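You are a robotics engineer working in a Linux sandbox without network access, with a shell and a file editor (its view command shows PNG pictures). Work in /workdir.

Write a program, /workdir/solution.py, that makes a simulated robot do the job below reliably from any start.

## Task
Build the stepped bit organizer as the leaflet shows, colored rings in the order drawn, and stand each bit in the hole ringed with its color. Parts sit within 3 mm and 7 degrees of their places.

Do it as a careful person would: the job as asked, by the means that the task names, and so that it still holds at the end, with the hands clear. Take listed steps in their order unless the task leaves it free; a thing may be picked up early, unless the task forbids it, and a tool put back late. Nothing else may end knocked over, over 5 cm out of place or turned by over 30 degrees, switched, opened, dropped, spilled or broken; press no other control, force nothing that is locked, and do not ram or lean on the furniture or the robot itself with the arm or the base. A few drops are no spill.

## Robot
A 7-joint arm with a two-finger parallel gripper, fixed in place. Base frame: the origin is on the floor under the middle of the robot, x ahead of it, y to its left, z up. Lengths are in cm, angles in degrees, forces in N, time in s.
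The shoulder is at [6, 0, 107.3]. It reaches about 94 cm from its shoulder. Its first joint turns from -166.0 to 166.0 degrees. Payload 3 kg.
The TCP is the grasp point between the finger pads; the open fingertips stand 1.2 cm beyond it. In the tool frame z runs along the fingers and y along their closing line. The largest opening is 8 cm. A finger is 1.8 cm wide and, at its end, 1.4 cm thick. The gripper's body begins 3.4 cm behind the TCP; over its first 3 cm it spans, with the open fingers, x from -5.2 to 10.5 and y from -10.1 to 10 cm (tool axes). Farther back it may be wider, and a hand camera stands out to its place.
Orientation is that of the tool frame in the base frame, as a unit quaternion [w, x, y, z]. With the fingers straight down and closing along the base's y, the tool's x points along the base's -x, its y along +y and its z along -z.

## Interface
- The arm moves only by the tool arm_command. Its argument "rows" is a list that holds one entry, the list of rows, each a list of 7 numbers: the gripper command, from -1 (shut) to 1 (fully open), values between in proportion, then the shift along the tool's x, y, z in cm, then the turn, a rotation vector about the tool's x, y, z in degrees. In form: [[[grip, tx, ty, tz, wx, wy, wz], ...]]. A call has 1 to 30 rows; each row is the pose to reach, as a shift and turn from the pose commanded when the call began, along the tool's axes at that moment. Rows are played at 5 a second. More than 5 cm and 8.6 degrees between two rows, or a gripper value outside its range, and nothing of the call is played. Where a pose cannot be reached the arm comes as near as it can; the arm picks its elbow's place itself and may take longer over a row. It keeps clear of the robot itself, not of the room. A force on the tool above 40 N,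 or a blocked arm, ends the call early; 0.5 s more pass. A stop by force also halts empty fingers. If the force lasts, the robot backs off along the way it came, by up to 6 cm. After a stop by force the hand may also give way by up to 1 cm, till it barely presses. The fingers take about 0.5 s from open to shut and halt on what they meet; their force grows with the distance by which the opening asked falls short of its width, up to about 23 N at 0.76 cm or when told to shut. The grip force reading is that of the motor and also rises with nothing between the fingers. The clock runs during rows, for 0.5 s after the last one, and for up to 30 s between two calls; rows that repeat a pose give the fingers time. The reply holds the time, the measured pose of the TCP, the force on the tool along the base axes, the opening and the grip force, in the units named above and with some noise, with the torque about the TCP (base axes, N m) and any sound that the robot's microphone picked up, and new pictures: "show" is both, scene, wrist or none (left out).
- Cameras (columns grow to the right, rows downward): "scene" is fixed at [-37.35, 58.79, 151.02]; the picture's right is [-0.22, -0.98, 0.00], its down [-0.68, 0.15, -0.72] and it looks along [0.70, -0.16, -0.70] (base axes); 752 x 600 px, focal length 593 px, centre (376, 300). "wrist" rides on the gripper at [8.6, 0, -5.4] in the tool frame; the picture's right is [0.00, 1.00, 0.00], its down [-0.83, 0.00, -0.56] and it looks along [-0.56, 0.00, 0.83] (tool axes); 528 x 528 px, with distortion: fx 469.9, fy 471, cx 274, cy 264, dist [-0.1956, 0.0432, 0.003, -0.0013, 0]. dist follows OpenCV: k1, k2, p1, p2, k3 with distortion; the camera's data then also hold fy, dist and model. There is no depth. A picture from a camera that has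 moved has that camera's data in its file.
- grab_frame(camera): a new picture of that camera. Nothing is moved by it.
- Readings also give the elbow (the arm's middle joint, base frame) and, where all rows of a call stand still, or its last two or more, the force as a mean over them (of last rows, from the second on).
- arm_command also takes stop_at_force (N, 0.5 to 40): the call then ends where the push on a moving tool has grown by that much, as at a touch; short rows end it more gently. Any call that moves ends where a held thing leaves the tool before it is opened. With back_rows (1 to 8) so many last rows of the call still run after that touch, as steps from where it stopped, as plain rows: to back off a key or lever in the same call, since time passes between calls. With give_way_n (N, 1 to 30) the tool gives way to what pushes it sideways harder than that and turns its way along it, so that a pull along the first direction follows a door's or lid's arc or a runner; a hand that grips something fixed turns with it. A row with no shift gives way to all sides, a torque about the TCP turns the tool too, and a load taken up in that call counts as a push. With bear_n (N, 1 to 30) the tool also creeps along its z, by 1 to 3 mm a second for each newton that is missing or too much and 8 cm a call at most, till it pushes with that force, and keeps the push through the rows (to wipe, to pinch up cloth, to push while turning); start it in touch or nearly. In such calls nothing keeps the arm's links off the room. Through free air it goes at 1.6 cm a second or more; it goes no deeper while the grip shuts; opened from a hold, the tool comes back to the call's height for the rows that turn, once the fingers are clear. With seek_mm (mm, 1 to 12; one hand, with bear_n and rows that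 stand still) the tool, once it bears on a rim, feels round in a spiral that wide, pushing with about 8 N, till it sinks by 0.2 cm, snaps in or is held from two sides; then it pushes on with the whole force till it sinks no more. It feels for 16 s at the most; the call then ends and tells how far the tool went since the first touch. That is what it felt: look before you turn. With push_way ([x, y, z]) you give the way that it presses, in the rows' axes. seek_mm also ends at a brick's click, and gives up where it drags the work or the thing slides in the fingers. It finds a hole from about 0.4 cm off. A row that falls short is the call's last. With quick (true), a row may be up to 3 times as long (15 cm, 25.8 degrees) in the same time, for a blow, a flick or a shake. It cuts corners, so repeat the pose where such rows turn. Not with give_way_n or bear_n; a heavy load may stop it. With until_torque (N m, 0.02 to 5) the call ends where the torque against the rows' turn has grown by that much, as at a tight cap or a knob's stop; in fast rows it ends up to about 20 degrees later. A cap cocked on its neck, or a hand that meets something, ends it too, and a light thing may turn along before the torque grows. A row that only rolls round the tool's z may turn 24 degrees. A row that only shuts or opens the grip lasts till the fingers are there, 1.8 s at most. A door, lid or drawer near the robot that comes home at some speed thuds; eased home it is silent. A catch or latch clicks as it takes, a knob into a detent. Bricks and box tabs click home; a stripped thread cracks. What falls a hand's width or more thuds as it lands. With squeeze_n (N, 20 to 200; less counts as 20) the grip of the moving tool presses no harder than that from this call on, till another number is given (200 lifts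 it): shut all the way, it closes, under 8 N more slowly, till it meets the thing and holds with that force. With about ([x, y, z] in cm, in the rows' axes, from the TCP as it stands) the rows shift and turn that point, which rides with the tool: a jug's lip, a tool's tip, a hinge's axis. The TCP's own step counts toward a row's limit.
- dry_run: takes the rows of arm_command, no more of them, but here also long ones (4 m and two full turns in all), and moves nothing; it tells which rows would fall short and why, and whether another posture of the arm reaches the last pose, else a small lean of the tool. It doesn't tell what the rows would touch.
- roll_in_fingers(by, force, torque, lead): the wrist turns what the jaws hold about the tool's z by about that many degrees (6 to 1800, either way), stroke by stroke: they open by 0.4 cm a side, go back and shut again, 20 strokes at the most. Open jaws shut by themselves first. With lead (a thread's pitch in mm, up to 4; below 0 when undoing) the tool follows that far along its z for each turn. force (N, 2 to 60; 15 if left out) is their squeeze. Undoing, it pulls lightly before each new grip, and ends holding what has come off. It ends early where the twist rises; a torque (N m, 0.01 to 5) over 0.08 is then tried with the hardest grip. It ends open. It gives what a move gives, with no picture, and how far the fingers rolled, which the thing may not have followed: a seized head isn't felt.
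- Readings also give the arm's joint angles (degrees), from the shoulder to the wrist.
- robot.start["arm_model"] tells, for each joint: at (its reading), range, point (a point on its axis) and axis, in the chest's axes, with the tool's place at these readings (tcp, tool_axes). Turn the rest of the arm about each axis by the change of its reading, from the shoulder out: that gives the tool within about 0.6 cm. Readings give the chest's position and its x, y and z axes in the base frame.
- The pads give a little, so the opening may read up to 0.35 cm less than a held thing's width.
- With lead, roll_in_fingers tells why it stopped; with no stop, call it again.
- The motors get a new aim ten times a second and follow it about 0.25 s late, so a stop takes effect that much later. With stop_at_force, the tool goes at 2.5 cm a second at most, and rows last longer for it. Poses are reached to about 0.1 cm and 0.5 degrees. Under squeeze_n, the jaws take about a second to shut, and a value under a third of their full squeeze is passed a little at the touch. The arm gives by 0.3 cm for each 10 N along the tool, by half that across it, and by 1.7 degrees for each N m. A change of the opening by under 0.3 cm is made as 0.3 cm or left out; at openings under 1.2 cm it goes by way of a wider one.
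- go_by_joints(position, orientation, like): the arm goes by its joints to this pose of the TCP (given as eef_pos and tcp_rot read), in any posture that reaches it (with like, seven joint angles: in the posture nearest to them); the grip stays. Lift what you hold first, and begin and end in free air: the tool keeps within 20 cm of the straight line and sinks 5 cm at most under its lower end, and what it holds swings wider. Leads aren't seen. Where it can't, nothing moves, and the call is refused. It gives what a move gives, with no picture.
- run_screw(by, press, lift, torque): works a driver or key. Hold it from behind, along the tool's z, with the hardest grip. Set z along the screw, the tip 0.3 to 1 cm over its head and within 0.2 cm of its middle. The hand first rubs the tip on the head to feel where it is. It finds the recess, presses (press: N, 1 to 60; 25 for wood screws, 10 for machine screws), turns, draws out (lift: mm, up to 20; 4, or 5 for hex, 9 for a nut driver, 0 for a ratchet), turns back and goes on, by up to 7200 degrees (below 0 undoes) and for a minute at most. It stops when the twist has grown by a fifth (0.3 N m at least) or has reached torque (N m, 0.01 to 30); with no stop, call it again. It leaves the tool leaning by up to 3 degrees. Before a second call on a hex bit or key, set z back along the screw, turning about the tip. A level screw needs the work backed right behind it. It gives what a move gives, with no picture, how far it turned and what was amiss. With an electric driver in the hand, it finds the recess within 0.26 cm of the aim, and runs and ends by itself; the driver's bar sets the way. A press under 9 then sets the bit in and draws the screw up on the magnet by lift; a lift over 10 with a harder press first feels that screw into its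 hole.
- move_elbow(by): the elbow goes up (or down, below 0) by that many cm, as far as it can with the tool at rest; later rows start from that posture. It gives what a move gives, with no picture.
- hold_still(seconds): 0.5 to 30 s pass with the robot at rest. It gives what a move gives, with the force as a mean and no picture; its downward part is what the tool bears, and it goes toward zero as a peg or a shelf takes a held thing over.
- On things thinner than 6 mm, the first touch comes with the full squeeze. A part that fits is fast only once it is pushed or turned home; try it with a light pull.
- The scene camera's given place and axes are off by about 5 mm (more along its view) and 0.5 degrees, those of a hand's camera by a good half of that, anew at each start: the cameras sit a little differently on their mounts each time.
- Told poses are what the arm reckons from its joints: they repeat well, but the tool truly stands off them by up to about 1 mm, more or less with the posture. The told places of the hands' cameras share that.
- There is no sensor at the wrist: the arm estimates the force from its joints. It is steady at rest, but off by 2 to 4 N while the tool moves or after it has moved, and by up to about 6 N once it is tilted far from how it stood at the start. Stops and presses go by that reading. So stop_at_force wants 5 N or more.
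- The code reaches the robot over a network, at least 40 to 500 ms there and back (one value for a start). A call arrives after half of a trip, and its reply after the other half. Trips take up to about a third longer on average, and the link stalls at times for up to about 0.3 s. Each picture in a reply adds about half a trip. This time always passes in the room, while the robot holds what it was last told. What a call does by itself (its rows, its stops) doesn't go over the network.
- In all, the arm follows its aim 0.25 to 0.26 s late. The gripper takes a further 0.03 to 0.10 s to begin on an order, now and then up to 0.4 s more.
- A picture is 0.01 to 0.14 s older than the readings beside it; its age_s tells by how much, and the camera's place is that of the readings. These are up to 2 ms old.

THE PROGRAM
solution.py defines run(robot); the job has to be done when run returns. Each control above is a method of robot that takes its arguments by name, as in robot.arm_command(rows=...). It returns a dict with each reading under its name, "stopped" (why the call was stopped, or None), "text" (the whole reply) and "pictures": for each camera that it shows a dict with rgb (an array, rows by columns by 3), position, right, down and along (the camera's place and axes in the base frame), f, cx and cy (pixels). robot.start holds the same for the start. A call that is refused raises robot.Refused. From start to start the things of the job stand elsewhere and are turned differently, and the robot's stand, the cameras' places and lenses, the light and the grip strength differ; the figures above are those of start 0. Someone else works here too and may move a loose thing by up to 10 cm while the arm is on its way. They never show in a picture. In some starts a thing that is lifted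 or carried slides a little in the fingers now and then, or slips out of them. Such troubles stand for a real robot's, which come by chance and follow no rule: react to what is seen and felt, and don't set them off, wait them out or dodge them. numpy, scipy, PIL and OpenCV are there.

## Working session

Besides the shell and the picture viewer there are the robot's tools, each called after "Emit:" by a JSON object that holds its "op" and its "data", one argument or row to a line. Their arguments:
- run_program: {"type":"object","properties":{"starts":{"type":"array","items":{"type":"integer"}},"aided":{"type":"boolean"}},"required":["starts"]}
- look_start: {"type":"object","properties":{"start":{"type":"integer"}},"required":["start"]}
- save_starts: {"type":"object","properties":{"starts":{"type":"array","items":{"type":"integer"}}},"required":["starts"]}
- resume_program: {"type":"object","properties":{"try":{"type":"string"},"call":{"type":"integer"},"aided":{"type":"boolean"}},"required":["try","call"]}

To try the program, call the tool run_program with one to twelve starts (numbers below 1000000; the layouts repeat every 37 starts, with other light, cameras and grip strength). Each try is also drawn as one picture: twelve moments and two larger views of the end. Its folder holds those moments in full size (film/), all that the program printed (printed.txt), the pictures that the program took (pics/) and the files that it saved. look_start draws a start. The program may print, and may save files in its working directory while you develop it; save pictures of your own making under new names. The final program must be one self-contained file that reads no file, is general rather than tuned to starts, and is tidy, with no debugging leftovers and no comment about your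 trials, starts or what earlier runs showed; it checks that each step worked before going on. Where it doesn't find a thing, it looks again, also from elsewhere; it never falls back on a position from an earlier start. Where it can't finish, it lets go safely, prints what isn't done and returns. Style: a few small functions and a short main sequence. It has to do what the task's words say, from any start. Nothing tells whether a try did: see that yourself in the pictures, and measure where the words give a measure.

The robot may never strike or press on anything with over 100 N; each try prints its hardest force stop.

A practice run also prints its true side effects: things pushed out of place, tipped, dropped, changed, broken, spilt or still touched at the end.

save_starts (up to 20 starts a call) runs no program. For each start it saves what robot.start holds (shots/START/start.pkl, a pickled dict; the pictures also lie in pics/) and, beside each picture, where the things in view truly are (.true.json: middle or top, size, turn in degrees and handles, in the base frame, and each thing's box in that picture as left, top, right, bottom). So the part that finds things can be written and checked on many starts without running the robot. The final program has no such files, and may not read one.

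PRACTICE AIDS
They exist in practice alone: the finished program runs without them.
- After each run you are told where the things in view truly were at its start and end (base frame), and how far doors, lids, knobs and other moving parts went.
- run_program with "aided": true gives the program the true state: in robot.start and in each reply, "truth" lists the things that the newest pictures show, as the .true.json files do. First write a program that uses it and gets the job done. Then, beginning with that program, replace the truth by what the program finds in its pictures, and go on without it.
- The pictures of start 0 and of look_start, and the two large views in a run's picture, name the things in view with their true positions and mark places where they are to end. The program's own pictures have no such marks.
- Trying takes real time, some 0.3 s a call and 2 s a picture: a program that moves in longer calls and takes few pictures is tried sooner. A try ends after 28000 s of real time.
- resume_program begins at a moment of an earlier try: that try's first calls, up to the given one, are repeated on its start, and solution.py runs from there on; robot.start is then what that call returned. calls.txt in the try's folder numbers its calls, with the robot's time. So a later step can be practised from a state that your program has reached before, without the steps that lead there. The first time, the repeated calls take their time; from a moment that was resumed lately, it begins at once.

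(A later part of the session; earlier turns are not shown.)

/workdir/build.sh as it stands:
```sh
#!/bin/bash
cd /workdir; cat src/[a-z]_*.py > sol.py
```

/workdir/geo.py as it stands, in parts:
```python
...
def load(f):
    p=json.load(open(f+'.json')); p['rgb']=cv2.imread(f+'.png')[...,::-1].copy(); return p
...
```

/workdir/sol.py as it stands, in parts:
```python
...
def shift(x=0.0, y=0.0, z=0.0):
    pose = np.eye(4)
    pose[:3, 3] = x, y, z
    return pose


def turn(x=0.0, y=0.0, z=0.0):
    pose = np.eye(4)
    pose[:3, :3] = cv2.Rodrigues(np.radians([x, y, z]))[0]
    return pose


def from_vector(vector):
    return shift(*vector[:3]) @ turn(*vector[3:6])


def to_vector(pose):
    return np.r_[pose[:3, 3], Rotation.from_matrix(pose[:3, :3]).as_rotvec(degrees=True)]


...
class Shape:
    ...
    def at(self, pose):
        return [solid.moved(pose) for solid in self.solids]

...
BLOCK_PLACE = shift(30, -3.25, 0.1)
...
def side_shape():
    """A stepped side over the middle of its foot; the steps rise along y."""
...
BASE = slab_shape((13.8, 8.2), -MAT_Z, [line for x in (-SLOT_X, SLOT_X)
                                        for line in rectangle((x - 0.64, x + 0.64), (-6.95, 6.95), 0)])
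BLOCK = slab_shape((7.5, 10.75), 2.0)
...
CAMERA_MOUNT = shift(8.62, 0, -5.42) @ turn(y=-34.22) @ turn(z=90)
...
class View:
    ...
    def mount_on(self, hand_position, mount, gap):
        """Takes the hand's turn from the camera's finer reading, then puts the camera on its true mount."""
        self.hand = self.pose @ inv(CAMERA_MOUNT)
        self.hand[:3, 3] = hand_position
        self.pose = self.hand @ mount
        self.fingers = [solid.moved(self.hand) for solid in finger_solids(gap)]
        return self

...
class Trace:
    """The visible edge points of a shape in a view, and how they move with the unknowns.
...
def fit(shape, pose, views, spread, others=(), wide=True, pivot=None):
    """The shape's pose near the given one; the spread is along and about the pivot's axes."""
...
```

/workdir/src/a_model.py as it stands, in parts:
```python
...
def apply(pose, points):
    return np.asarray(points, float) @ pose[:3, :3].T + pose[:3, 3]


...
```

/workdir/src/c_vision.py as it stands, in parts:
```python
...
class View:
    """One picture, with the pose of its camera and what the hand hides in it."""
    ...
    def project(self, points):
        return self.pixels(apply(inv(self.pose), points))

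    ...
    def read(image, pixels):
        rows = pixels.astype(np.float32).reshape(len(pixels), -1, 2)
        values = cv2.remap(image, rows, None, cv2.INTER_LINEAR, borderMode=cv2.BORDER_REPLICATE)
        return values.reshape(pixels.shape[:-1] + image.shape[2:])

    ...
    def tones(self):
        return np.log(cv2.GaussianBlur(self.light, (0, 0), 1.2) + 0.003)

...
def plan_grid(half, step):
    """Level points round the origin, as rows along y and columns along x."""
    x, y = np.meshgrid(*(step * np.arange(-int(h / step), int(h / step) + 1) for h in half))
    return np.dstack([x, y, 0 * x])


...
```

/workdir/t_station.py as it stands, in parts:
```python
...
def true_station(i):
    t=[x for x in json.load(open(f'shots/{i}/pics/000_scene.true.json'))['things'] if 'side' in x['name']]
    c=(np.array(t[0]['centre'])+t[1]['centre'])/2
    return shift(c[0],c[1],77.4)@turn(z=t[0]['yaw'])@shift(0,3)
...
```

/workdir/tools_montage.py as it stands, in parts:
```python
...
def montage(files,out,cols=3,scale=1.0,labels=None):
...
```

```bash
cd /workdir && cat src/c_vision.py && cat t_station.py && cat exlib.py && cat tools_montage.py tools_bright.py
```

```text
# ----------------------------------------------------------------------------------------- vision

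class View:
    """One picture, with the pose of its camera and what the hand hides in it."""

    def __init__(self, picture):
        self.light = (picture["rgb"].astype(np.float32) / 255) ** 2.2
        self.size = np.array(self.light.shape[1::-1])
        self.focal = np.array([picture["f"], picture.get("fy", picture["f"])])
        self.centre = np.array([picture["cx"], picture["cy"]])
        self.lens = picture.get("dist", np.zeros(5))
        axes = np.array([picture["right"], picture["down"], picture["along"]]).T
        self.pose = shift(*picture["position"])
        self.pose[:3, :3] = Rotation.from_matrix(axes).as_matrix()
        self.hand, self.fingers = None, []

    def mount_on(self, hand_position, mount, gap):
        """Takes the hand's turn from the camera's finer reading, then puts the camera on its true mount."""
        self.hand = self.pose @ inv(CAMERA_MOUNT)
        self.hand[:3, 3] = hand_position
        self.pose = self.hand @ mount
        self.fingers = [solid.moved(self.hand) for solid in finger_solids(gap)]
        return self

    def pixels(self, local):
        """Where points of the camera's frame appear."""
        flat = np.clip(local[..., :2] / np.maximum(local[..., 2:], 1e-3), -1.2, 1.2)
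        k1, k2, p1, p2, k3 = self.lens
        square = (flat ** 2).sum(-1, keepdims=True)
        gain = 1 + square * (k1 + square * (k2 + square * k3)) + 2 * flat @ [[p2], [p1]]
        return (flat * gain + square * [p2, p1]) * self.focal + self.centre

    def project(self, points):
        return self.pixels(apply(inv(self.pose), points))

    def shows(self, points, others=(), margin=0.05):
        pixels = self.project(points)
        shown = ((pixels > 5) & (pixels < self.size - 6)).all(1)
        for solid in [*others, *self.fingers]:
            shown &= ~solid.hides(points, self.pose[:3, 3], margin)
        return shown

    @staticmethod
    def read(image, pixels):
        rows = pixels.astype(np.float32).reshape(len(pixels), -1, 2)
        values = cv2.remap(image, rows, None, cv2.INTER_LINEAR, borderMode=cv2.BORDER_REPLICATE)
        return values.reshape(pixels.shape[:-1] + image.shape[2:])

    @cached_property
    def tones(self):
        return np.log(cv2.GaussianBlur(self.light, (0, 0), 1.2) + 0.003)

    @cached_property
    def edge_maps(self):
        """How clear an edge is at each pixel, for eight directions of its normal."""
        dy, dx = np.gradient(self.tones, axis=(0, 1))
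        slopes = np.array([norm(dx * np.cos(a) + dy * np.sin(a), axis=2) for a in np.arange(8) * np.pi / 8])
        slopes = np.maximum(slopes - np.roll(slopes, 4, axis=0), 0)
        return np.array([cv2.GaussianBlur(s ** 2 / (s ** 2 + 0.08 ** 2), (0, 0), 1.0) for s in slopes])

    def edge_offsets(self, pixels, normals, reach):
        """The distance along each normal to the best edge within reach, and a weight for it."""
        across, along = np.arange(-reach - 3, reach + 3.1, 0.5), np.arange(-2, 3)
        grid = (pixels[:, None, None] + across[:, None, None] * normals[:, None, None]
                + along[:, None] * (normals[:, ::-1] * (1, -1))[:, None, None])
        profiles = self.read(self.light, grid).mean(2)
        slope = norm(gaussian_filter1d(profiles, 1.6, axis=1, order=1), axis=2)
        slope /= profiles.mean((1, 2))[:, None] + 0.005
        peaks = (slope >= np.roll(slope, 1, 1)) & (slope > np.roll(slope, -1, 1)) & (np.abs(across) <= reach)
        best = np.argmax(slope * peaks * np.exp(-(across / reach) ** 2), axis=1)
        rows = np.arange(len(best))
        before, top, after = (slope[rows, (best + k) % len(across)] for k in (-1, 0, 1))
        offsets = across[best] + 0.25 * (before - after) / np.minimum(before - 2 * top + after, -1e-9)
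        weights = peaks[rows, best] * top ** 2 / (top ** 2 + 0.05 ** 2)
        return np.clip(offsets, -reach, reach), weights


class Trace:
    """The visible edge points of a shape in a view, and how they move with the unknowns.
    seat(view, x) gives the shape's pose in the camera's frame."""

    def __init__(self, shape, view, seat, x, others):
        local = seat(view, x)
        points, tangents = shape.outline(inv(local)[:3, 3])
        shown = view.shows(apply(view.pose @ local, points), others)
        points, tangents = points[shown], tangents[shown]
        self.view, self.pixels = view, view.pixels(apply(local, points))
        ahead = view.pixels(apply(local, points + 0.01 * tangents)) - self.pixels
        self.normals = ahead[:, ::-1] * (1, -1) / (norm(ahead, axis=1)[:, None] + 1e-12)
        self.motion = np.array([view.pixels(apply(seat(view, x + 1e-3 * unit), points)) - self.pixels
                                for unit in np.eye(len(x))]) / 1e-3

    def clarity(self, changes):
        """The summed clarity of the picture's edges under the trace, for many changes of the unknowns."""
        moved = np.clip(np.rint(self.pixels + np.tensordot(changes, self.motion, 1)), 0, self.view.size - 1)
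        columns, rows = np.moveaxis(moved.astype(int), -1, 0)
        direction = np.rint(np.arctan2(self.normals[:, 1], self.normals[:, 0]) * 8 / np.pi).astype(int) % 8
        return self.view.edge_maps[direction, rows, columns].sum(1)

    def misses(self, reach):
        offsets, weights = self.view.edge_offsets(self.pixels, self.normals, reach)
        return np.c_[(self.motion * self.normals).sum(2).T, offsets, weights]


def vote(traces, spread):
    """Draws changes of the unknowns at random and closes in on the one that covers most edges."""
    random, count = np.random.default_rng(0), sum(len(trace.pixels) for trace in traces)
    changes = np.zeros((1, len(spread)))
    for scale, keep in ((1, 60), (0.35, 30), (0.15, 10), (0.06, 1)):
        changes = np.r_[changes, np.resize(changes, (2000, len(spread)))
                        + scale * spread * random.normal(size=(2000, len(spread)))]
        score = sum(trace.clarity(changes) for trace in traces) / count
        changes = changes[np.argsort(0.002 * ((changes / spread) ** 2).sum(1) - score)[:keep]]
    return changes[0]


def align(shape, views, seat, spread, others=(), wide=True):
    """The unknowns, of the given prior spread, that lay the shape's edges on those of the pictures,
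    and the share of the shape's visible edges that the pictures then confirm."""
    spread = np.array(spread, float)
    x = np.zeros(len(spread))
    for reach in [None] * wide + [5, 3, 2, 2]:
        traces = [trace for view in views if len((trace := Trace(shape, view, seat, x, others)).pixels)]
        if sum(len(trace.pixels) for trace in traces) < 12:
            return x, 0.0
        if reach is None:
            x = vote(traces, spread)
            continue
        table = np.vstack([trace.misses(reach) for trace in traces])
        slopes, offsets, weights, change = table[:, :-2], table[:, -2], table[:, -1], 0 * x
        for _ in range(8):
            trust = weights / (1 + ((offsets - slopes @ change) / (0.25 * reach)) ** 2)
            change = np.linalg.solve(slopes.T * trust @ slopes + np.diag(spread ** -2),
                                     slopes.T @ (trust * offsets) - x / spread ** 2)
        x = x + change
    return x, np.mean(weights * (np.abs(offsets - slopes @ change) < 0.8))


def fit(shape, pose, views, spread, others=(), wide=True, pivot=None):
    """The shape's pose near the given one; the spread is along and about the pivot's axes."""
    pivot = pose if pivot is None else pivot
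    rest = inv(pivot) @ pose
    x, support = align(shape, views, lambda view, x: inv(view.pose) @ pivot @ from_vector(x) @ rest,
                       spread, others, wide)
    return pivot @ from_vector(x) @ rest, support


def plan_grid(half, step):
    """Level points round the origin, as rows along y and columns along x."""
    x, y = np.meshgrid(*(step * np.arange(-int(h / step), int(h / step) + 1) for h in half))
    return np.dstack([x, y, 0 * x])


def match(view, image, middle, radius, step, pattern, angles):
    """The level poses at which a pattern best matches the image as seen from above, the best first."""
    points = apply(middle, plan_grid((radius, radius), step))
    plan = View.read(image, view.project(points))
    hidden = ~view.shows(points.reshape(-1, 3)).reshape(points.shape[:2])
    if hidden.all():
        return []
    plan[hidden] = np.median(plan[~hidden], axis=0)
    plan += np.random.default_rng(0).normal(0, 0.03, plan.shape).astype(np.float32)
    centre, found = len(plan) // 2, []
    for angle in angles:
        turned = cv2.warpAffine(plan, cv2.getRotationMatrix2D((centre, centre), float(angle), 1), plan.shape[:2])
        scores = cv2.matchTemplate(turned, pattern.astype(np.float32), cv2.TM_CCOEFF_NORMED)
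        _, score, _, corner = cv2.minMaxLoc(scores)
        x, y = step * (np.array(corner) + np.array(pattern.shape[1::-1]) // 2 - centre)
        found.append((score, middle @ turn(z=angle) @ shift(x, y)))
    return sorted(found, key=lambda entry: -entry[0])


def spot_station(view):
    """The station's rough pose, from the pattern of the green mat with the base and the block on it."""
    points = plan_grid((46, 22), 1.0) + (0, -1, MAT_Z - 0.1)
    flat, raised = points.reshape(-1, 3), points.reshape(-1, 3) + (0, 0, 1)
    covered = np.min([solid.distance(raised) for solid in BASE.solids + BLOCK.at(BLOCK_PLACE)], axis=0) < 0
    pattern = ((MAT.distance(flat) < 0) & ~covered).reshape(points.shape[:2])
    green = np.clip(view.tones[..., 1] - view.tones[..., 0], -0.3, 0.5)
    found = match(view, green, shift(45, 10, BASE_HEIGHT - 1), 110, 1.0, pattern, np.arange(-180, 30, 1.5))
    return (found[0][0], found[0][1] @ shift(0, 1, 1)) if found else (0, None)
import pickle,json,time,sys
from sol import *
np.set_printoptions(precision=2,suppress=True,linewidth=200)
def true_station(i):
    t=[x for x in json.load(open(f'shots/{i}/pics/000_scene.true.json'))['things'] if 'side' in x['name']]
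    c=(np.array(t[0]['centre'])+t[1]['centre'])/2
    return shift(c[0],c[1],77.4)@turn(z=t[0]['yaw'])@shift(0,3)
if __name__=='__main__':
  out=[]
  for i in range(39):
    d=pickle.load(open(f'shots/{i}/start.pkl','rb')); t=time.time()
    s,T=spot_station(View(d['pictures']['scene'])); e=to_vector(inv(true_station(i))@T)
    out.append(f'{i}:{s:.2f} {e[0]:.1f} {e[1]:.1f} {e[5]:.1f}')
  print(' | '.join(out),time.time()-t)
import numpy as np, pickle
from scipy.spatial.transform import Rotation as Rot
np.set_printoptions(precision=3,suppress=True,linewidth=200)
def pose(r):
    w,x,y,z=r['tcp_rot']; return Rot.from_quat([x,y,z,w]).as_matrix(), np.array(r['eef_pos'],float)
CAM=np.array([8.6,0,-5.4]); CR=Rot.from_matrix(np.array([[0,1,0],[-.827,0,-.562],[-.562,0,.827]]).T).as_matrix()
c=np.array([43.55,46.4,0]); u=np.array([1,-1,0])/2**.5; v=np.array([1,1,0])/2**.5; Z=np.array([0,0,1.])
W=lambda x,y,z: c+x*u+y*v+z*Z
def tool(az,tilt=0):
    a=np.radians(az); f=np.array([np.cos(a),np.sin(a),0])
    R=np.array([-f,np.cross(Z,f),-Z]).T
    return R@Rot.from_euler('y',-tilt,degrees=True).as_matrix()
class A:
    def __init__(s,robot):
        s.r=robot; s.last=robot.start; s.g=robot.start['finger_gap']/4-1; s.log=[]; s.R,s.p=pose(s.last)
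    def rep(s,tag=''):
        R1,p1=pose(s.last); l=s.last
        print(tag,'t',l['time_s'],'err',(p1-s.p).round(2),Rot.from_matrix(s.R.T@R1).as_rotvec(degrees=True).round(2),l['stopped'],'F',l['ft_force'],l['wrist_torque'],'gap',l['finger_gap'],l['finger_force'],[k for k in l if 'sound' in k])
    def go(s,R,p,hold=0,step=3,tag='go',**k):
        d=s.R.T@(p-s.p); w=Rot.from_matrix(s.R.T@R).as_rotvec(degrees=True)
        n=int(max(1,np.ceil(np.linalg.norm(d)/step),np.ceil(np.linalg.norm(w)/7)))
        rows=[[float(x) for x in [s.g,*(d*min(i/n,1)),*(w*min(i/n,1))]] for i in range(1,n+1+hold)]
        s.last=s.r.arm_command(rows=[rows],**k); s.R,s.p=R,np.array(p,float)
        s.rep(tag)
        if s.last['stopped']: print(s.last['text'][:200]); s.R,s.p=pose(s.last)
    def fine(s,R,p,n=2):
        for i in range(n):
            R1,p1=pose(s.last); s.go(R@R1.T@s.R,s.p+p-p1,hold=2,tag='fine')
            R1,p1=pose(s.last); print('   left',(p1-p).round(2),Rot.from_matrix(R.T@R1).as_rotvec(degrees=True).round(2))
    def grip(s,gap,**k):
        s.g=max(-1,min(1,gap/4-1)); s.go(s.R,s.p,hold=3,tag='grip',**k)
    def pic(s,name,cam='wrist'):
        r=s.r.grab_frame(camera=cam); s.log.append((name,r,s.last)); return r
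    def look(s,name,t,d,az,el,roll=0):
        R=tool(az,55.8-el); R=R@Rot.from_rotvec(CR[:,2]*roll,degrees=True).as_matrix()
        s.go(R,t-d*(R@CR[:,2])-R@CAM,hold=3,tag=name); s.pic(name)
    def save(s): pickle.dump(s.log,open('log.pkl','wb'))
import sys,cv2,numpy as np
def montage(files,out,cols=3,scale=1.0,labels=None):
    ims=[cv2.imread(f) if isinstance(f,str) else f for f in files]
    ims=[cv2.resize(i,None,fx=scale,fy=scale,interpolation=cv2.INTER_AREA if scale<1 else cv2.INTER_CUBIC) for i in ims]
    h=max(i.shape[0] for i in ims);w=max(i.shape[1] for i in ims)
    rows=(len(ims)+cols-1)//cols
    M=np.zeros((rows*h,cols*w,3),np.uint8)
    for k,i in enumerate(ims):
        M[k//cols*h:k//cols*h+i.shape[0],k%cols*w:k%cols*w+i.shape[1]]=i
        if labels: cv2.putText(M,str(labels[k]),(k%cols*w+5,k//cols*h+20),0,0.6,(0,255,255),2)
    cv2.imwrite(out,M)
if __name__=='__main__':
    montage(sys.argv[4:],sys.argv[1],int(sys.argv[2]),float(sys.argv[3]),labels=list(range(len(sys.argv[4:]))))
import cv2,numpy as np
def br(f,rot=False,g=0.65):
    im=cv2.imread(f) if isinstance(f,str) else f
    im=(255*(im/255.)**g).astype(np.uint8)
    return im[::-1,::-1].copy() if rot else im
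```

View /workdir/start0/pics/000_scene.png

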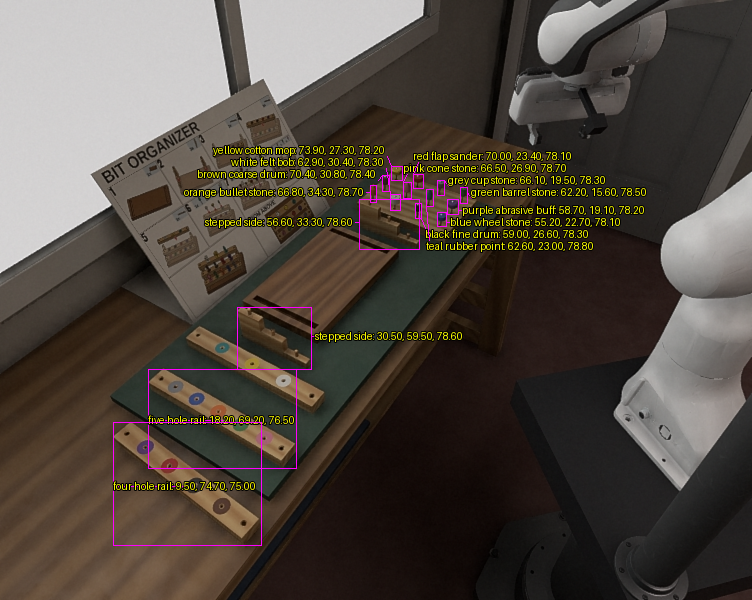

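```bash
cd /workdir && python -c "
from tools_montage import montage
montage([f'shots/{i}/pics/000_scene.png' for i in (2,20,5,7,32,16,9,3,26)],'tmp/m.png',3,0.75,labels=[2,20,5,7,32,16,9,3,26])"; cat explore1.py | head -80; cat solution.py
```

```text
import numpy as np, pickle
from scipy.spatial.transform import Rotation as Rot
def quat(R):
    x,y,z,w=Rot.from_matrix(R).as_quat(); return [w,x,y,z]
def pose(r):
    w,x,y,z=r['tcp_rot']; return Rot.from_quat([x,y,z,w]).as_matrix(), np.array(r['eef_pos'],float)
CAM=np.array([8.6,0,-5.4]); CR=np.array([[0,1,0],[-.827,0,-.562],[-.562,0,.827]]).T
class A:
    def __init__(s,robot):
        s.r=robot; s.last=robot.start; s.g=1; s.log=[]
    def go(s,R,p,show=None,**k):
        R0,p0=pose(s.last)
        d=R0.T@(p-p0); w=Rot.from_matrix(R0.T@R).as_rotvec(degrees=True)
        n=int(max(1,np.ceil(np.linalg.norm(d)/3),np.ceil(np.linalg.norm(w)/7)))
        rows=[[s.g,*(d*i/n),*(w*i/n)] for i in range(1,n+1)]
        rows=[[float(x) for x in r] for r in rows]
        if show: k['show']=show
        s.last=s.r.arm_command(rows=[rows],**k)
        R1,p1=pose(s.last)
        print('go err',(p1-p).round(3),Rot.from_matrix(R.T@R1).as_rotvec(degrees=True).round(2),s.last['stopped'],s.last['joint angles'])
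        s.log.append(s.last)
    def look(s,target,dist,az,el):
        a,e=np.radians([az,el])
        along=np.array([np.cos(a)*np.cos(e),np.sin(a)*np.cos(e),-np.sin(e)])
        right=np.array([np.sin(a),-np.cos(a),0])
        return s.look2(target,dist,along,right)
    def look2(s,target,dist,along,right):
        down=np.cross(along,right)
        Rc=np.array([right,down,along]).T
        R=Rc@np.linalg.inv(CR); R=Rot.from_matrix(R).as_matrix()
        p=target-dist*along-R@CAM
        s.go(R,p,'wrist')
def run(robot):
    a=A(robot)
    print(robot.start.get('truth'))
    c=np.array([43.55,46.4,0]); u=np.array([1,-1,0])/2**.5; v=np.array([1,1,0])/2**.5
    W=lambda x,y,z: c+x*u+y*v+np.array([0,0,z])
    def L(t,d,az,el):
        # camera on the robot's side
        aa,e=np.radians([45+az,el])
        along=np.array([np.cos(aa)*np.cos(e),np.sin(aa)*np.cos(e),-np.sin(e)])
        right=np.array([-np.sin(aa),np.cos(aa),0])
        a.look2(t,d,along,right)
    L(W(0,22,90),50,0,35)
    print(a.last['text']); print(a.last.keys())
    for x,y,z in [(-9,26,98),(9,26,98),(9,21,89),(-9,21,89),(-9,18,82),(9,18,82)]:
        L(W(x,y,z),26,0,35)
    L(W(0,0,76),40,0,60)
    L(W(-14,0,77),22,0,60)
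    L(W(-18.5,0,78),22,60,50)
    L(W(-30,0,77),35,0,60)
    L(W(-25,-6,77),17,0,60)
    L(W(0,0,76),40,0,60)
    L(W(14,0,77),22,0,60)
    L(W(18.5,0,78),22,-70,50)
    L(W(30,0,79),28,0,60)
    L(W(30,-5,79),18,0,45)
    a.g=-1
    R,p=pose(a.last); a.go(R,p+[0,0,10],'both')
    a.g=-.5
    R,p=pose(a.last); a.go(R,p+[0,0,1],'both')
    print(a.last['text'])
    print(robot.dry_run(rows=[[[1,-40,0,0,0,0,0]]]))
    pickle.dump(a.log,open('log.pkl','wb'))
import numpy as np, pickle
from scipy.spatial.transform import Rotation as Rot
np.set_printoptions(precision=3,suppress=True,linewidth=200)
def pose(r):
    w,x,y,z=r['tcp_rot']; return Rot.from_quat([x,y,z,w]).as_matrix(), np.array(r['eef_pos'],float)
CAM=np.array([8.6,0,-5.4]); CR=Rot.from_matrix(np.array([[0,1,0],[-.827,0,-.562],[-.562,0,.827]]).T).as_matrix()
c=np.array([43.55,46.4,0]); u=np.array([1,-1,0])/2**.5; v=np.array([1,1,0])/2**.5; Z=np.array([0,0,1.])
W=lambda x,y,z: c+x*u+y*v+z*Z
def tool(az,tilt=0):
    a=np.radians(az); f=np.array([np.cos(a),np.sin(a),0])
    R=np.array([-f,np.cross(Z,f),-Z]).T
    return R@Rot.from_euler('y',-tilt,degrees=True).as_matrix()
class A:
    def __init__(s,robot):
        s.r=robot; s.last=robot.start; s.g=robot.start['finger_gap']/4-1; s.log=[]; s.R,s.p=pose(s.last)
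    def rep(s,tag=''):
        R1,p1=pose(s.last); l=s.last
        print(tag,'t',l['time_s'],'err',(p1-s.p).round(2),Rot.from_matrix(s.R.T@R1).as_rotvec(degrees=True).round(2),l['stopped'],'F',l['ft_force'],l['wrist_torque'],'gap',l['finger_gap'],l['finger_force'],[k for k in l if 'sound' in k])
    def go(s,R,p,hold=0,step=3,tag='go',**k):
        d=s.R.T@(p-s.p); w=Rot.from_matrix(s.R.T@R).as_rotvec(degrees=True)
        n=int(max(1,np.ceil(np.linalg.norm(d)/step),np.ceil(np.linalg.norm(w)/7)))
        rows=[[float(x) for x in [s.g,*(d*min(i/n,1)),*(w*min(i/n,1))]] for i in range(1,n+1+hold)]
        s.last=s.r.arm_command(rows=[rows],**k); s.R,s.p=R,np.array(p,float)
        s.rep(tag)
        if s.last['stopped']: print(s.last['text'][:200]); s.R,s.p=pose(s.last)
    def fine(s,R,p,n=2):
        for i in range(n):
            R1,p1=pose(s.last); s.go(R@R1.T@s.R,s.p+p-p1,hold=2,tag='fine')
            R1,p1=pose(s.last); print('   left',(p1-p).round(2),Rot.from_matrix(R.T@R1).as_rotvec(degrees=True).round(2))
    def grip(s,gap,**k):
        s.g=max(-1,min(1,gap/4-1)); s.go(s.R,s.p,hold=3,tag='grip',**k)
    def pic(s,name,cam='wrist'):
        r=s.r.grab_frame(camera=cam); s.log.append((name,r,s.last)); return r
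    def look(s,name,t,d,az,el,roll=0):
        R=tool(az,55.8-el); R=R@Rot.from_rotvec(CR[:,2]*roll,degrees=True).as_matrix()
        s.go(R,t-d*(R@CR[:,2])-R@CAM,hold=3,tag=name); s.pic(name)
    def save(s): pickle.dump(s.log,open('log.pkl','wb'))
def run(robot):
    a=A(robot)
    T=lambda x,y,z: W(x+.04,y+.01,z-.03)
    R=tool(45)
    def down(z,tag,f=8):
        p=a.p.copy(); p[2]=z; a.go(a.R,p,step=.3,stop_at_force=f,tag=tag); print('   z',a.last['eef_pos'])
    def up(z,tag='up',**k):
        p=a.p.copy(); p[2]=z; a.go(a.R,p,tag=tag,**k)
    for s in (-1,1):
        a.g=-.1
        a.go(R,T(s*18.5,3.6,92),hold=2); a.go(R,T(s*18.5,3.6,86),hold=2); a.pic('side_pre%d'%s)
        a.go(R,T(s*18.5,3.6,80.2),hold=2,step=1.5)
        a.grip(0); a.pic('side_grip%d'%s)
        up(84,step=1); up(90,hold=2); a.pic('side_up%d'%s)
        if s<0:
            a.go(tool(80),np.array([10,53,105.])); a.go(tool(80),np.array([-8,53,122.]),hold=2); a.pic('side_show','scene')
            a.go(tool(170),np.array([-8,53,122.]),hold=2); a.pic('side_show2','scene')
            a.go(R,T(s*18.5,3.6,95))
        a.go(R,T(s*11.9,6.6,90)); a.go(R,T(s*11.9,6.6,83.9),hold=3); a.pic('side_hover%d'%s)
        down(81,'ins'); a.pic('side_in%d'%s)
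        a.grip(3.2); a.pic('side_open%d'%s); up(92)
    a.look('built',W(0,3,78),35,45,65)
    for n,(x,y,z,yaw),row in ((5,(-34.0,-1.8,77.5,45.45),0),(4,(-44.13,-3.98,76,41.7),1),(3,(-24.2,0,77.5,45),2)):
        a.g=.25; Rr=tool(yaw)
        a.go(Rr,T(x,y,95)); a.go(Rr,T(x,y,z+5),hold=2); a.pic('rail_pre%d'%n)
        a.go(Rr,T(x,y,z-.5),hold=2,step=1.5); a.grip(0); a.pic('rail_grip%d'%n)
        up(92,hold=2); a.pic('rail_up%d'%n)
        Rr=tool(-45); top=78.7+2.4*row+2
        a.go(Rr,T(0,3+4.6*(row-1),92)); a.go(Rr,T(0,3+4.6*(row-1),top+1.6),hold=3); a.pic('rail_hover%d'%n)
        down(top-1.5,'ins'); a.pic('rail_in%d'%n)
        a.grip(4.4); up(95)
    a.look('built2',W(0,3,82),35,45,65)
    for n,(i,j,z),(x,row) in (('white',(0,2,80.1),(-6.4,2)),('yellow',(2,3,80.1),(0,2)),('teal',(1,1,80.2),(6.4,2)),('brown',(1,3,80.2),(-7.8,1))):
        a.g=-.1; bx,by=30+5*(i-1),-.25+5.5*(j-1.5)
        a.go(R,T(bx,by,95)); a.go(R,T(bx,by,z+4),hold=2); a.pic('bit_pre'+n)
        a.go(R,T(bx,by,z),hold=2,step=1.5); a.grip(0); a.pic('bit_grip'+n)
        up(z+3,step=1,hold=2); a.pic('bit_lift'+n); up(95)
        top=78.7+2.4*row+2; L=z-75.9
        a.go(R,T(x,3+4.6*(row-1),95)); a.go(R,T(x,3+4.6*(row-1),top+L+.5),hold=3); a.pic('bit_hover'+n)
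        down(top+L-2.3,'ins',6); a.pic('bit_in'+n)
        a.grip(3.4); a.pic('bit_open'+n); up(96)
    a.look('built3',W(0,3,82),30,45,50); a.pic('end','scene')
    a.save()
```

View /workdir/tmp/m.png

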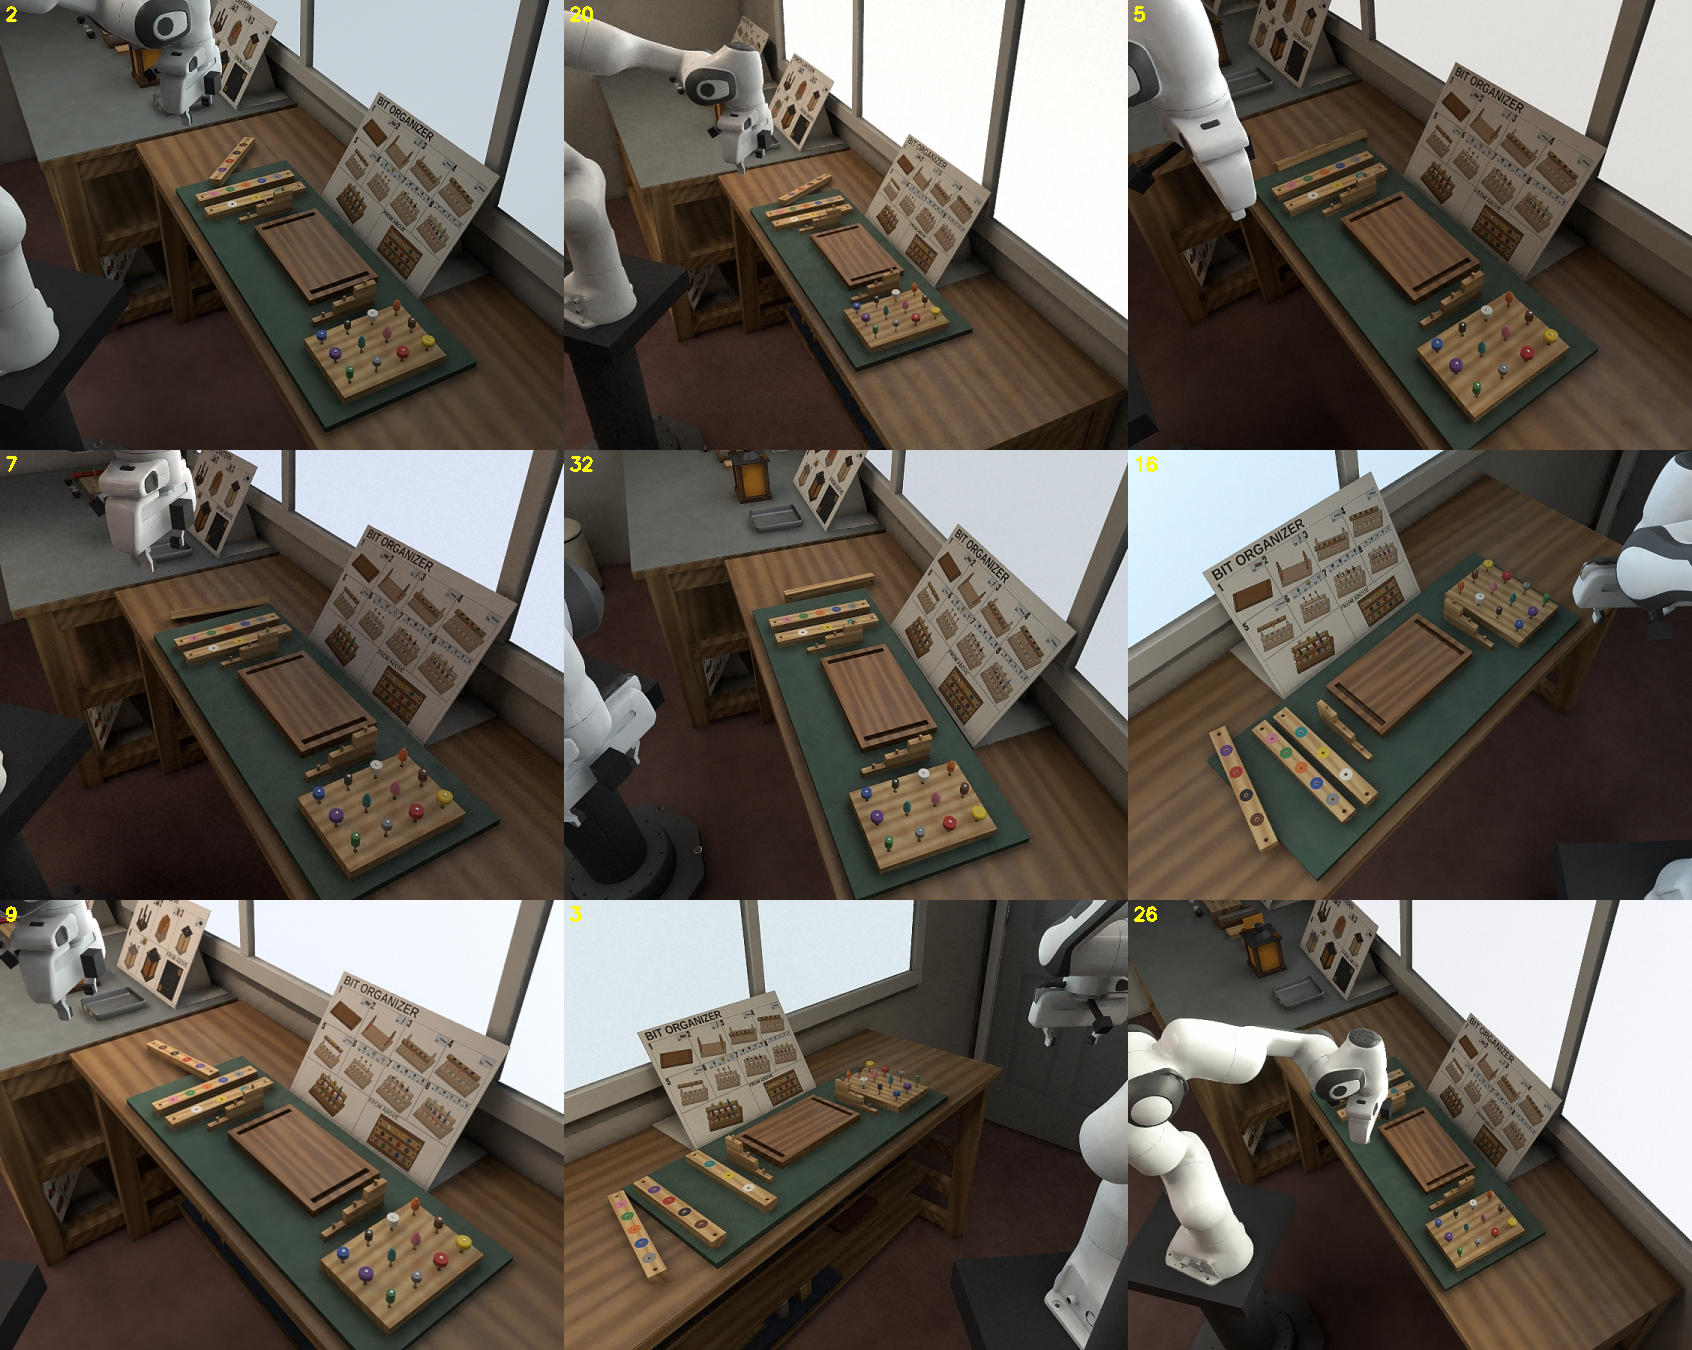

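```bash
cd /workdir && cat > tmp/g.py <<'E'
import sys; sys.path.insert(0,'/workdir')
from t_station import *
from tools_montage import montage
ims=[]
for i in (2,20,5,26,0,3):
    d=pickle.load(open(f'shots/{i}/start.pkl','rb')); v=View(d['pictures']['scene']); T=true_station(i)
    pts=apply(T,plan_grid((70,40),.25)+(0,0,-1.9)); t=View.read(v.tones,v.project(pts))[::-1]
    g=t[...,1]-t[...,0]; g2=t[...,1]-(t[...,0]+t[...,2])/2
    for a in (g,g2): ims.append(cv2.applyColorMap(np.clip(128+a*160,0,255).astype(np.uint8),cv2.COLORMAP_JET))
    print(i,[View.read(v.tones,v.project(apply(T,[p])))[0].round(2) for p in ((0,-14,-1.9),(0,0,0),(50,0,-3.4),(-90,0,-3.4))])
montage(ims,'tmp/m.png',4,0.7)
E
python tmp/g.py
```

```text
2 [array([-3.37, -2.97, -3.26], dtype=float32), array([-2.15, -2.61, -3.06], dtype=float32), array([-2.62, -3.01, -3.47], dtype=float32), array([-0.91, -0.83, -0.84], dtype=float32)]
20 [array([-2.99, -2.71, -3.1 ], dtype=float32), array([-1.4 , -1.98, -2.59], dtype=float32), array([-1.81, -2.28, -2.81], dtype=float32), array([-2.06, -2.1 , -2.23], dtype=float32)]
5 [array([-3.33, -2.95, -3.28], dtype=float32), array([-2.09, -2.77, -3.54], dtype=float32), array([-1.98, -2.49, -3.08], dtype=float32), array([-3.03, -3.08, -3.18], dtype=float32)]
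26 [array([-2.98, -2.59, -3.  ], dtype=float32), array([-1.75, -2.45, -3.24], dtype=float32), array([-2.05, -2.6 , -3.25], dtype=float32), array([-2.62, -2.62, -2.71], dtype=float32)]
0 [array([-3.57, -3.26, -3.57], dtype=float32), array([-2.36, -2.99, -3.56], dtype=float32), array([-3.02, -3.66, -4.33], dtype=float32), array([-2.22, -2.72, -3.24], dtype=float32)]
3 [array([-3.19, -2.85, -3.22], dtype=float32), array([-1.9 , -2.56, -3.24], dtype=float32), array([-2.32, -2.85, -3.51], dtype=float32), array([-1.56, -2.15, -2.81], dtype=float32)]
```

View /workdir/tmp/m.png

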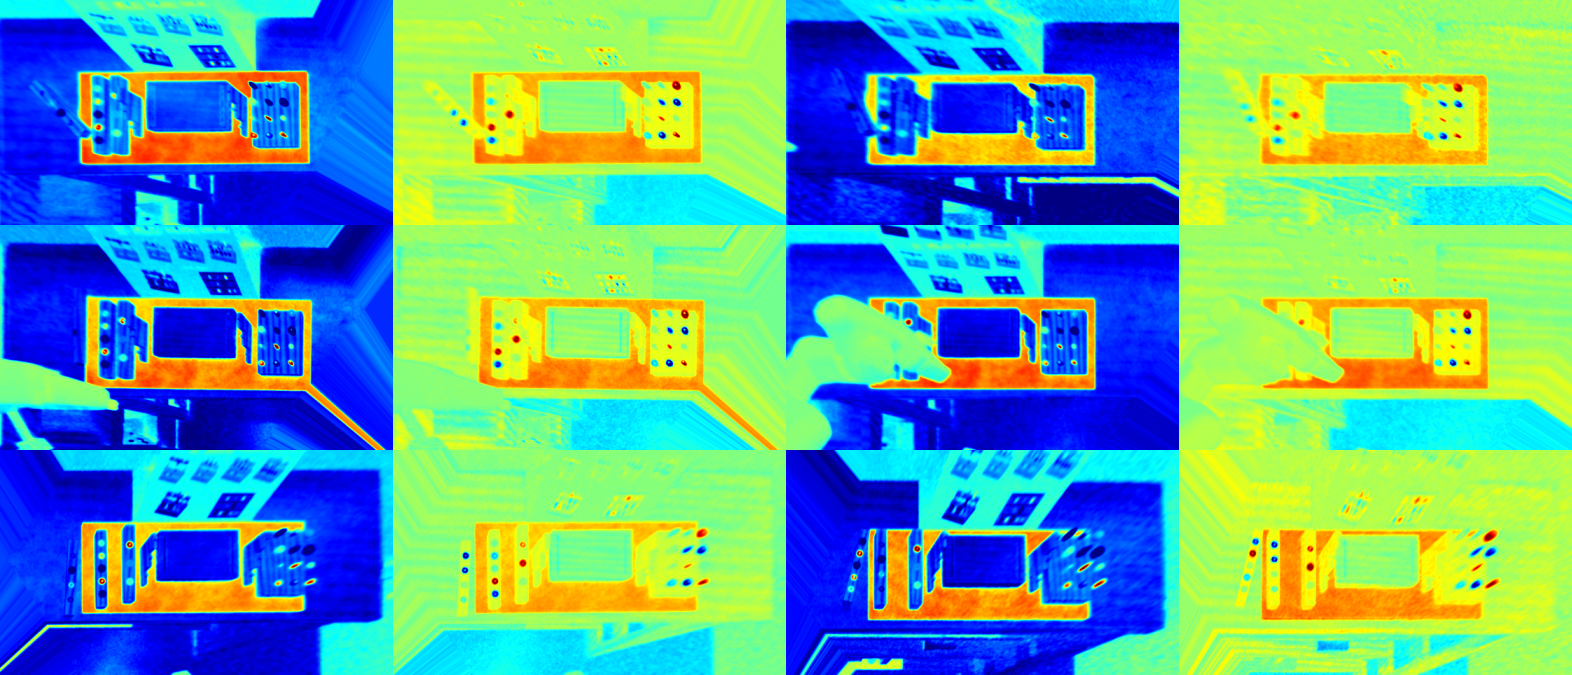

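```bash
cd /workdir && python - <<'E'
s=open('src/c_vision.py').read()
s=s.replace("""    green = np.clip(view.tones[..., 1] - view.tones[..., 0], -0.3, 0.5)
""","""    green = view.tones @ np.float32([-0.5, 1, -0.5])
    green = np.clip(green - np.median(green), 0, 0.4)
""")
open('src/c_vision.py','w').write(s)
E
./build.sh; python t_station.py
```

```text
0:0.72 -1.2 2.3 0.0 | 1:0.73 -1.2 1.3 0.0 | 2:0.63 -0.0 1.9 1.5 | 3:0.73 -1.2 -0.7 0.0 | 4:0.68 1.7 0.3 0.0 | 5:0.70 0.8 1.9 -1.5 | 6:0.72 0.8 1.3 0.0 | 7:0.70 0.0 1.0 1.5 | 8:0.70 0.7 1.3 0.0 | 9:0.69 0.8 -0.2 1.5 | 10:0.71 -2.3 1.8 1.5 | 11:0.70 0.8 0.7 -1.5 | 12:0.73 -0.3 0.3 0.0 | 13:0.73 0.8 2.3 0.0 | 14:0.72 -0.2 1.3 0.0 | 15:0.72 -1.0 -0.3 1.5 | 16:0.73 -0.1 1.7 1.5 | 17:0.74 1.8 1.3 0.0 | 18:0.64 -0.2 1.3 0.0 | 19:0.72 -1.2 1.3 0.0 | 20:0.64 -0.3 1.3 0.0 | 21:0.70 -1.3 1.0 1.5 | 22:0.72 -0.2 1.3 0.0 | 23:0.69 -1.3 2.3 0.0 | 24:0.73 -1.1 1.1 1.5 | 25:0.75 -1.2 1.3 0.0 | 26:0.52 0.7 2.3 0.0 | 27:0.70 -2.2 0.3 0.0 | 28:0.70 -0.9 0.7 1.5 | 29:0.64 -0.2 0.3 0.0 | 30:0.67 0.8 1.3 0.0 | 31:0.71 -0.2 1.3 0.0 | 32:0.65 -0.3 2.5 -1.5 | 33:0.63 -0.2 2.3 0.0 | 34:0.67 1.0 1.0 1.5 | 35:0.69 -0.2 1.3 0.0 | 36:0.73 0.4 1.0 -1.5 | 37:0.68 -0.2 1.3 0.0 | 38:0.72 -1.2 1.8 1.5 0.08387637138366699
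```

```bash
cd /workdir && cat > dbg.py <<'E'
import pickle,json,time,sys
import sol
from sol import *
from tools_montage import montage
np.set_printoptions(precision=3,suppress=True,linewidth=200)
def image(v,g=0.65):
    return (255*np.clip(v.light,0,1)**(g/2.2)).astype(np.uint8)[...,::-1].copy()
def draw(v,items,others=(),scale=1,im=None):
    im=image(v) if im is None else im
    if scale!=1: im=cv2.resize(im,None,fx=scale,fy=scale,interpolation=cv2.INTER_CUBIC)
    for k,(shape,pose) in enumerate(items):
        t=Trace(shape,v,lambda view,x: inv(view.pose)@pose,np.zeros(1),others)
        for p in t.pixels: cv2.circle(im,tuple(int(round(16*((q+.5)*scale-.5))) for q in p),12,[(0,255,0),(255,255,0),(0,255,255),(255,0,255)][k%4],-1,cv2.LINE_AA,4)
    return im
MOUNT0=CAMERA_MOUNT@from_vector([-0.135,0.19,0.68,-0.13,-0.16,0.08])
S0=shift(43.55,46.4,77.4)@turn(z=-45)@shift(0,3)
def load(run,mount=MOUNT0):
    out={}
    for n,r,l in pickle.load(open(f'runs/{run}/log.pkl','rb')):
        if 'wrist' in r['pictures']: out[n]=View(r['pictures']['wrist']).mount_on(l['eef_pos'],mount,l['finger_gap'])
    return out
E
cat > tmp/t1.py <<'E'
import sys; sys.path.insert(0,'/workdir')
from dbg import *
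V=load('006_start0'); print(list(V))
side=side_shape(); SP=[S0@shift(x,-3,-3) for x in (-18.5,18.5)]
others=[s for p in SP for s in side.at(p)]
rng=np.random.default_rng(1); ims=[]
for n in 'abcdefghijklmnopq':
    v=V[n]; g=S0@from_vector(rng.normal(size=6)*[1.2,1.2,0,0,0,1.2]); t=time.time()
    T,s=fit(BASE,g,[v],(1.5,1.5,.1,.1,.1,1.5),others)
    print(n,to_vector(inv(S0)@T),round(s,2),round(time.time()-t,2))
    ims.append(draw(v,[(BASE,T),(side,SP[0]),(side,SP[1]),(BLOCK,S0@BLOCK_PLACE)]))
montage(ims,'tmp/m.png',5,0.7,labels=list('abcdefghijklmnopq'))
E
python tmp/t1.py
```

```text
['a', 'b', 'c', 'd', 'e', 'f', 'g', 'h', 'i', 'j', 'k', 'l', 'm', 'n', 'o', 'p', 'q', 'fing8', 'fing4', 'fing2.4', 'fing1.3', 'fing0']
a [ 0.022  0.045 -0.075 -0.121 -0.015 -0.014] 0.94 0.22
b [ 0.011 -0.007 -0.111 -0.019  0.089 -0.004] 0.91 0.15
c [ 0.007 -0.024 -0.088 -0.004 -0.073 -0.   ] 0.97 0.12
d [-0.022 -0.025 -0.132  0.003 -0.048 -0.032] 0.98 0.12
e [ 0.036 -0.007 -0.119  0.016 -0.022 -0.026] 0.73 0.11
f [ 2.541 -1.334  0.     0.     0.     0.796] 0.0 0.0
g [ 0.033  0.032 -0.075  0.011 -0.061 -0.021] 0.95 0.15
h [ 0.029 -0.016 -0.072 -0.047 -0.009  0.003] 0.98 0.14
i [ 0.057  0.022 -0.077  0.002 -0.161 -0.013] 0.89 0.17
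j [ 0.045  0.005 -0.083  0.005  0.019 -0.016] 0.98 0.13
k [ 0.065  0.327  0.     0.     0.    -0.56 ] 0.0 0.0
l [ 0.283  0.911  0.     0.     0.    -0.357] 0.0 0.0
m [-0.973  0.903  0.     0.     0.    -1.778] 0.0 0.0
n [-0.132 -0.535  0.     0.     0.    -1.434] 0.0 0.0
o [ 4.694  0.375 -0.013 -0.001  0.002 -0.278] 0.2 0.08
p [ 0.089 -0.03  -0.064 -0.027 -0.055  0.014] 0.98 0.1
q [-0.052  0.042 -0.083 -0.015 -0.01  -0.021] 0.94 0.13
```

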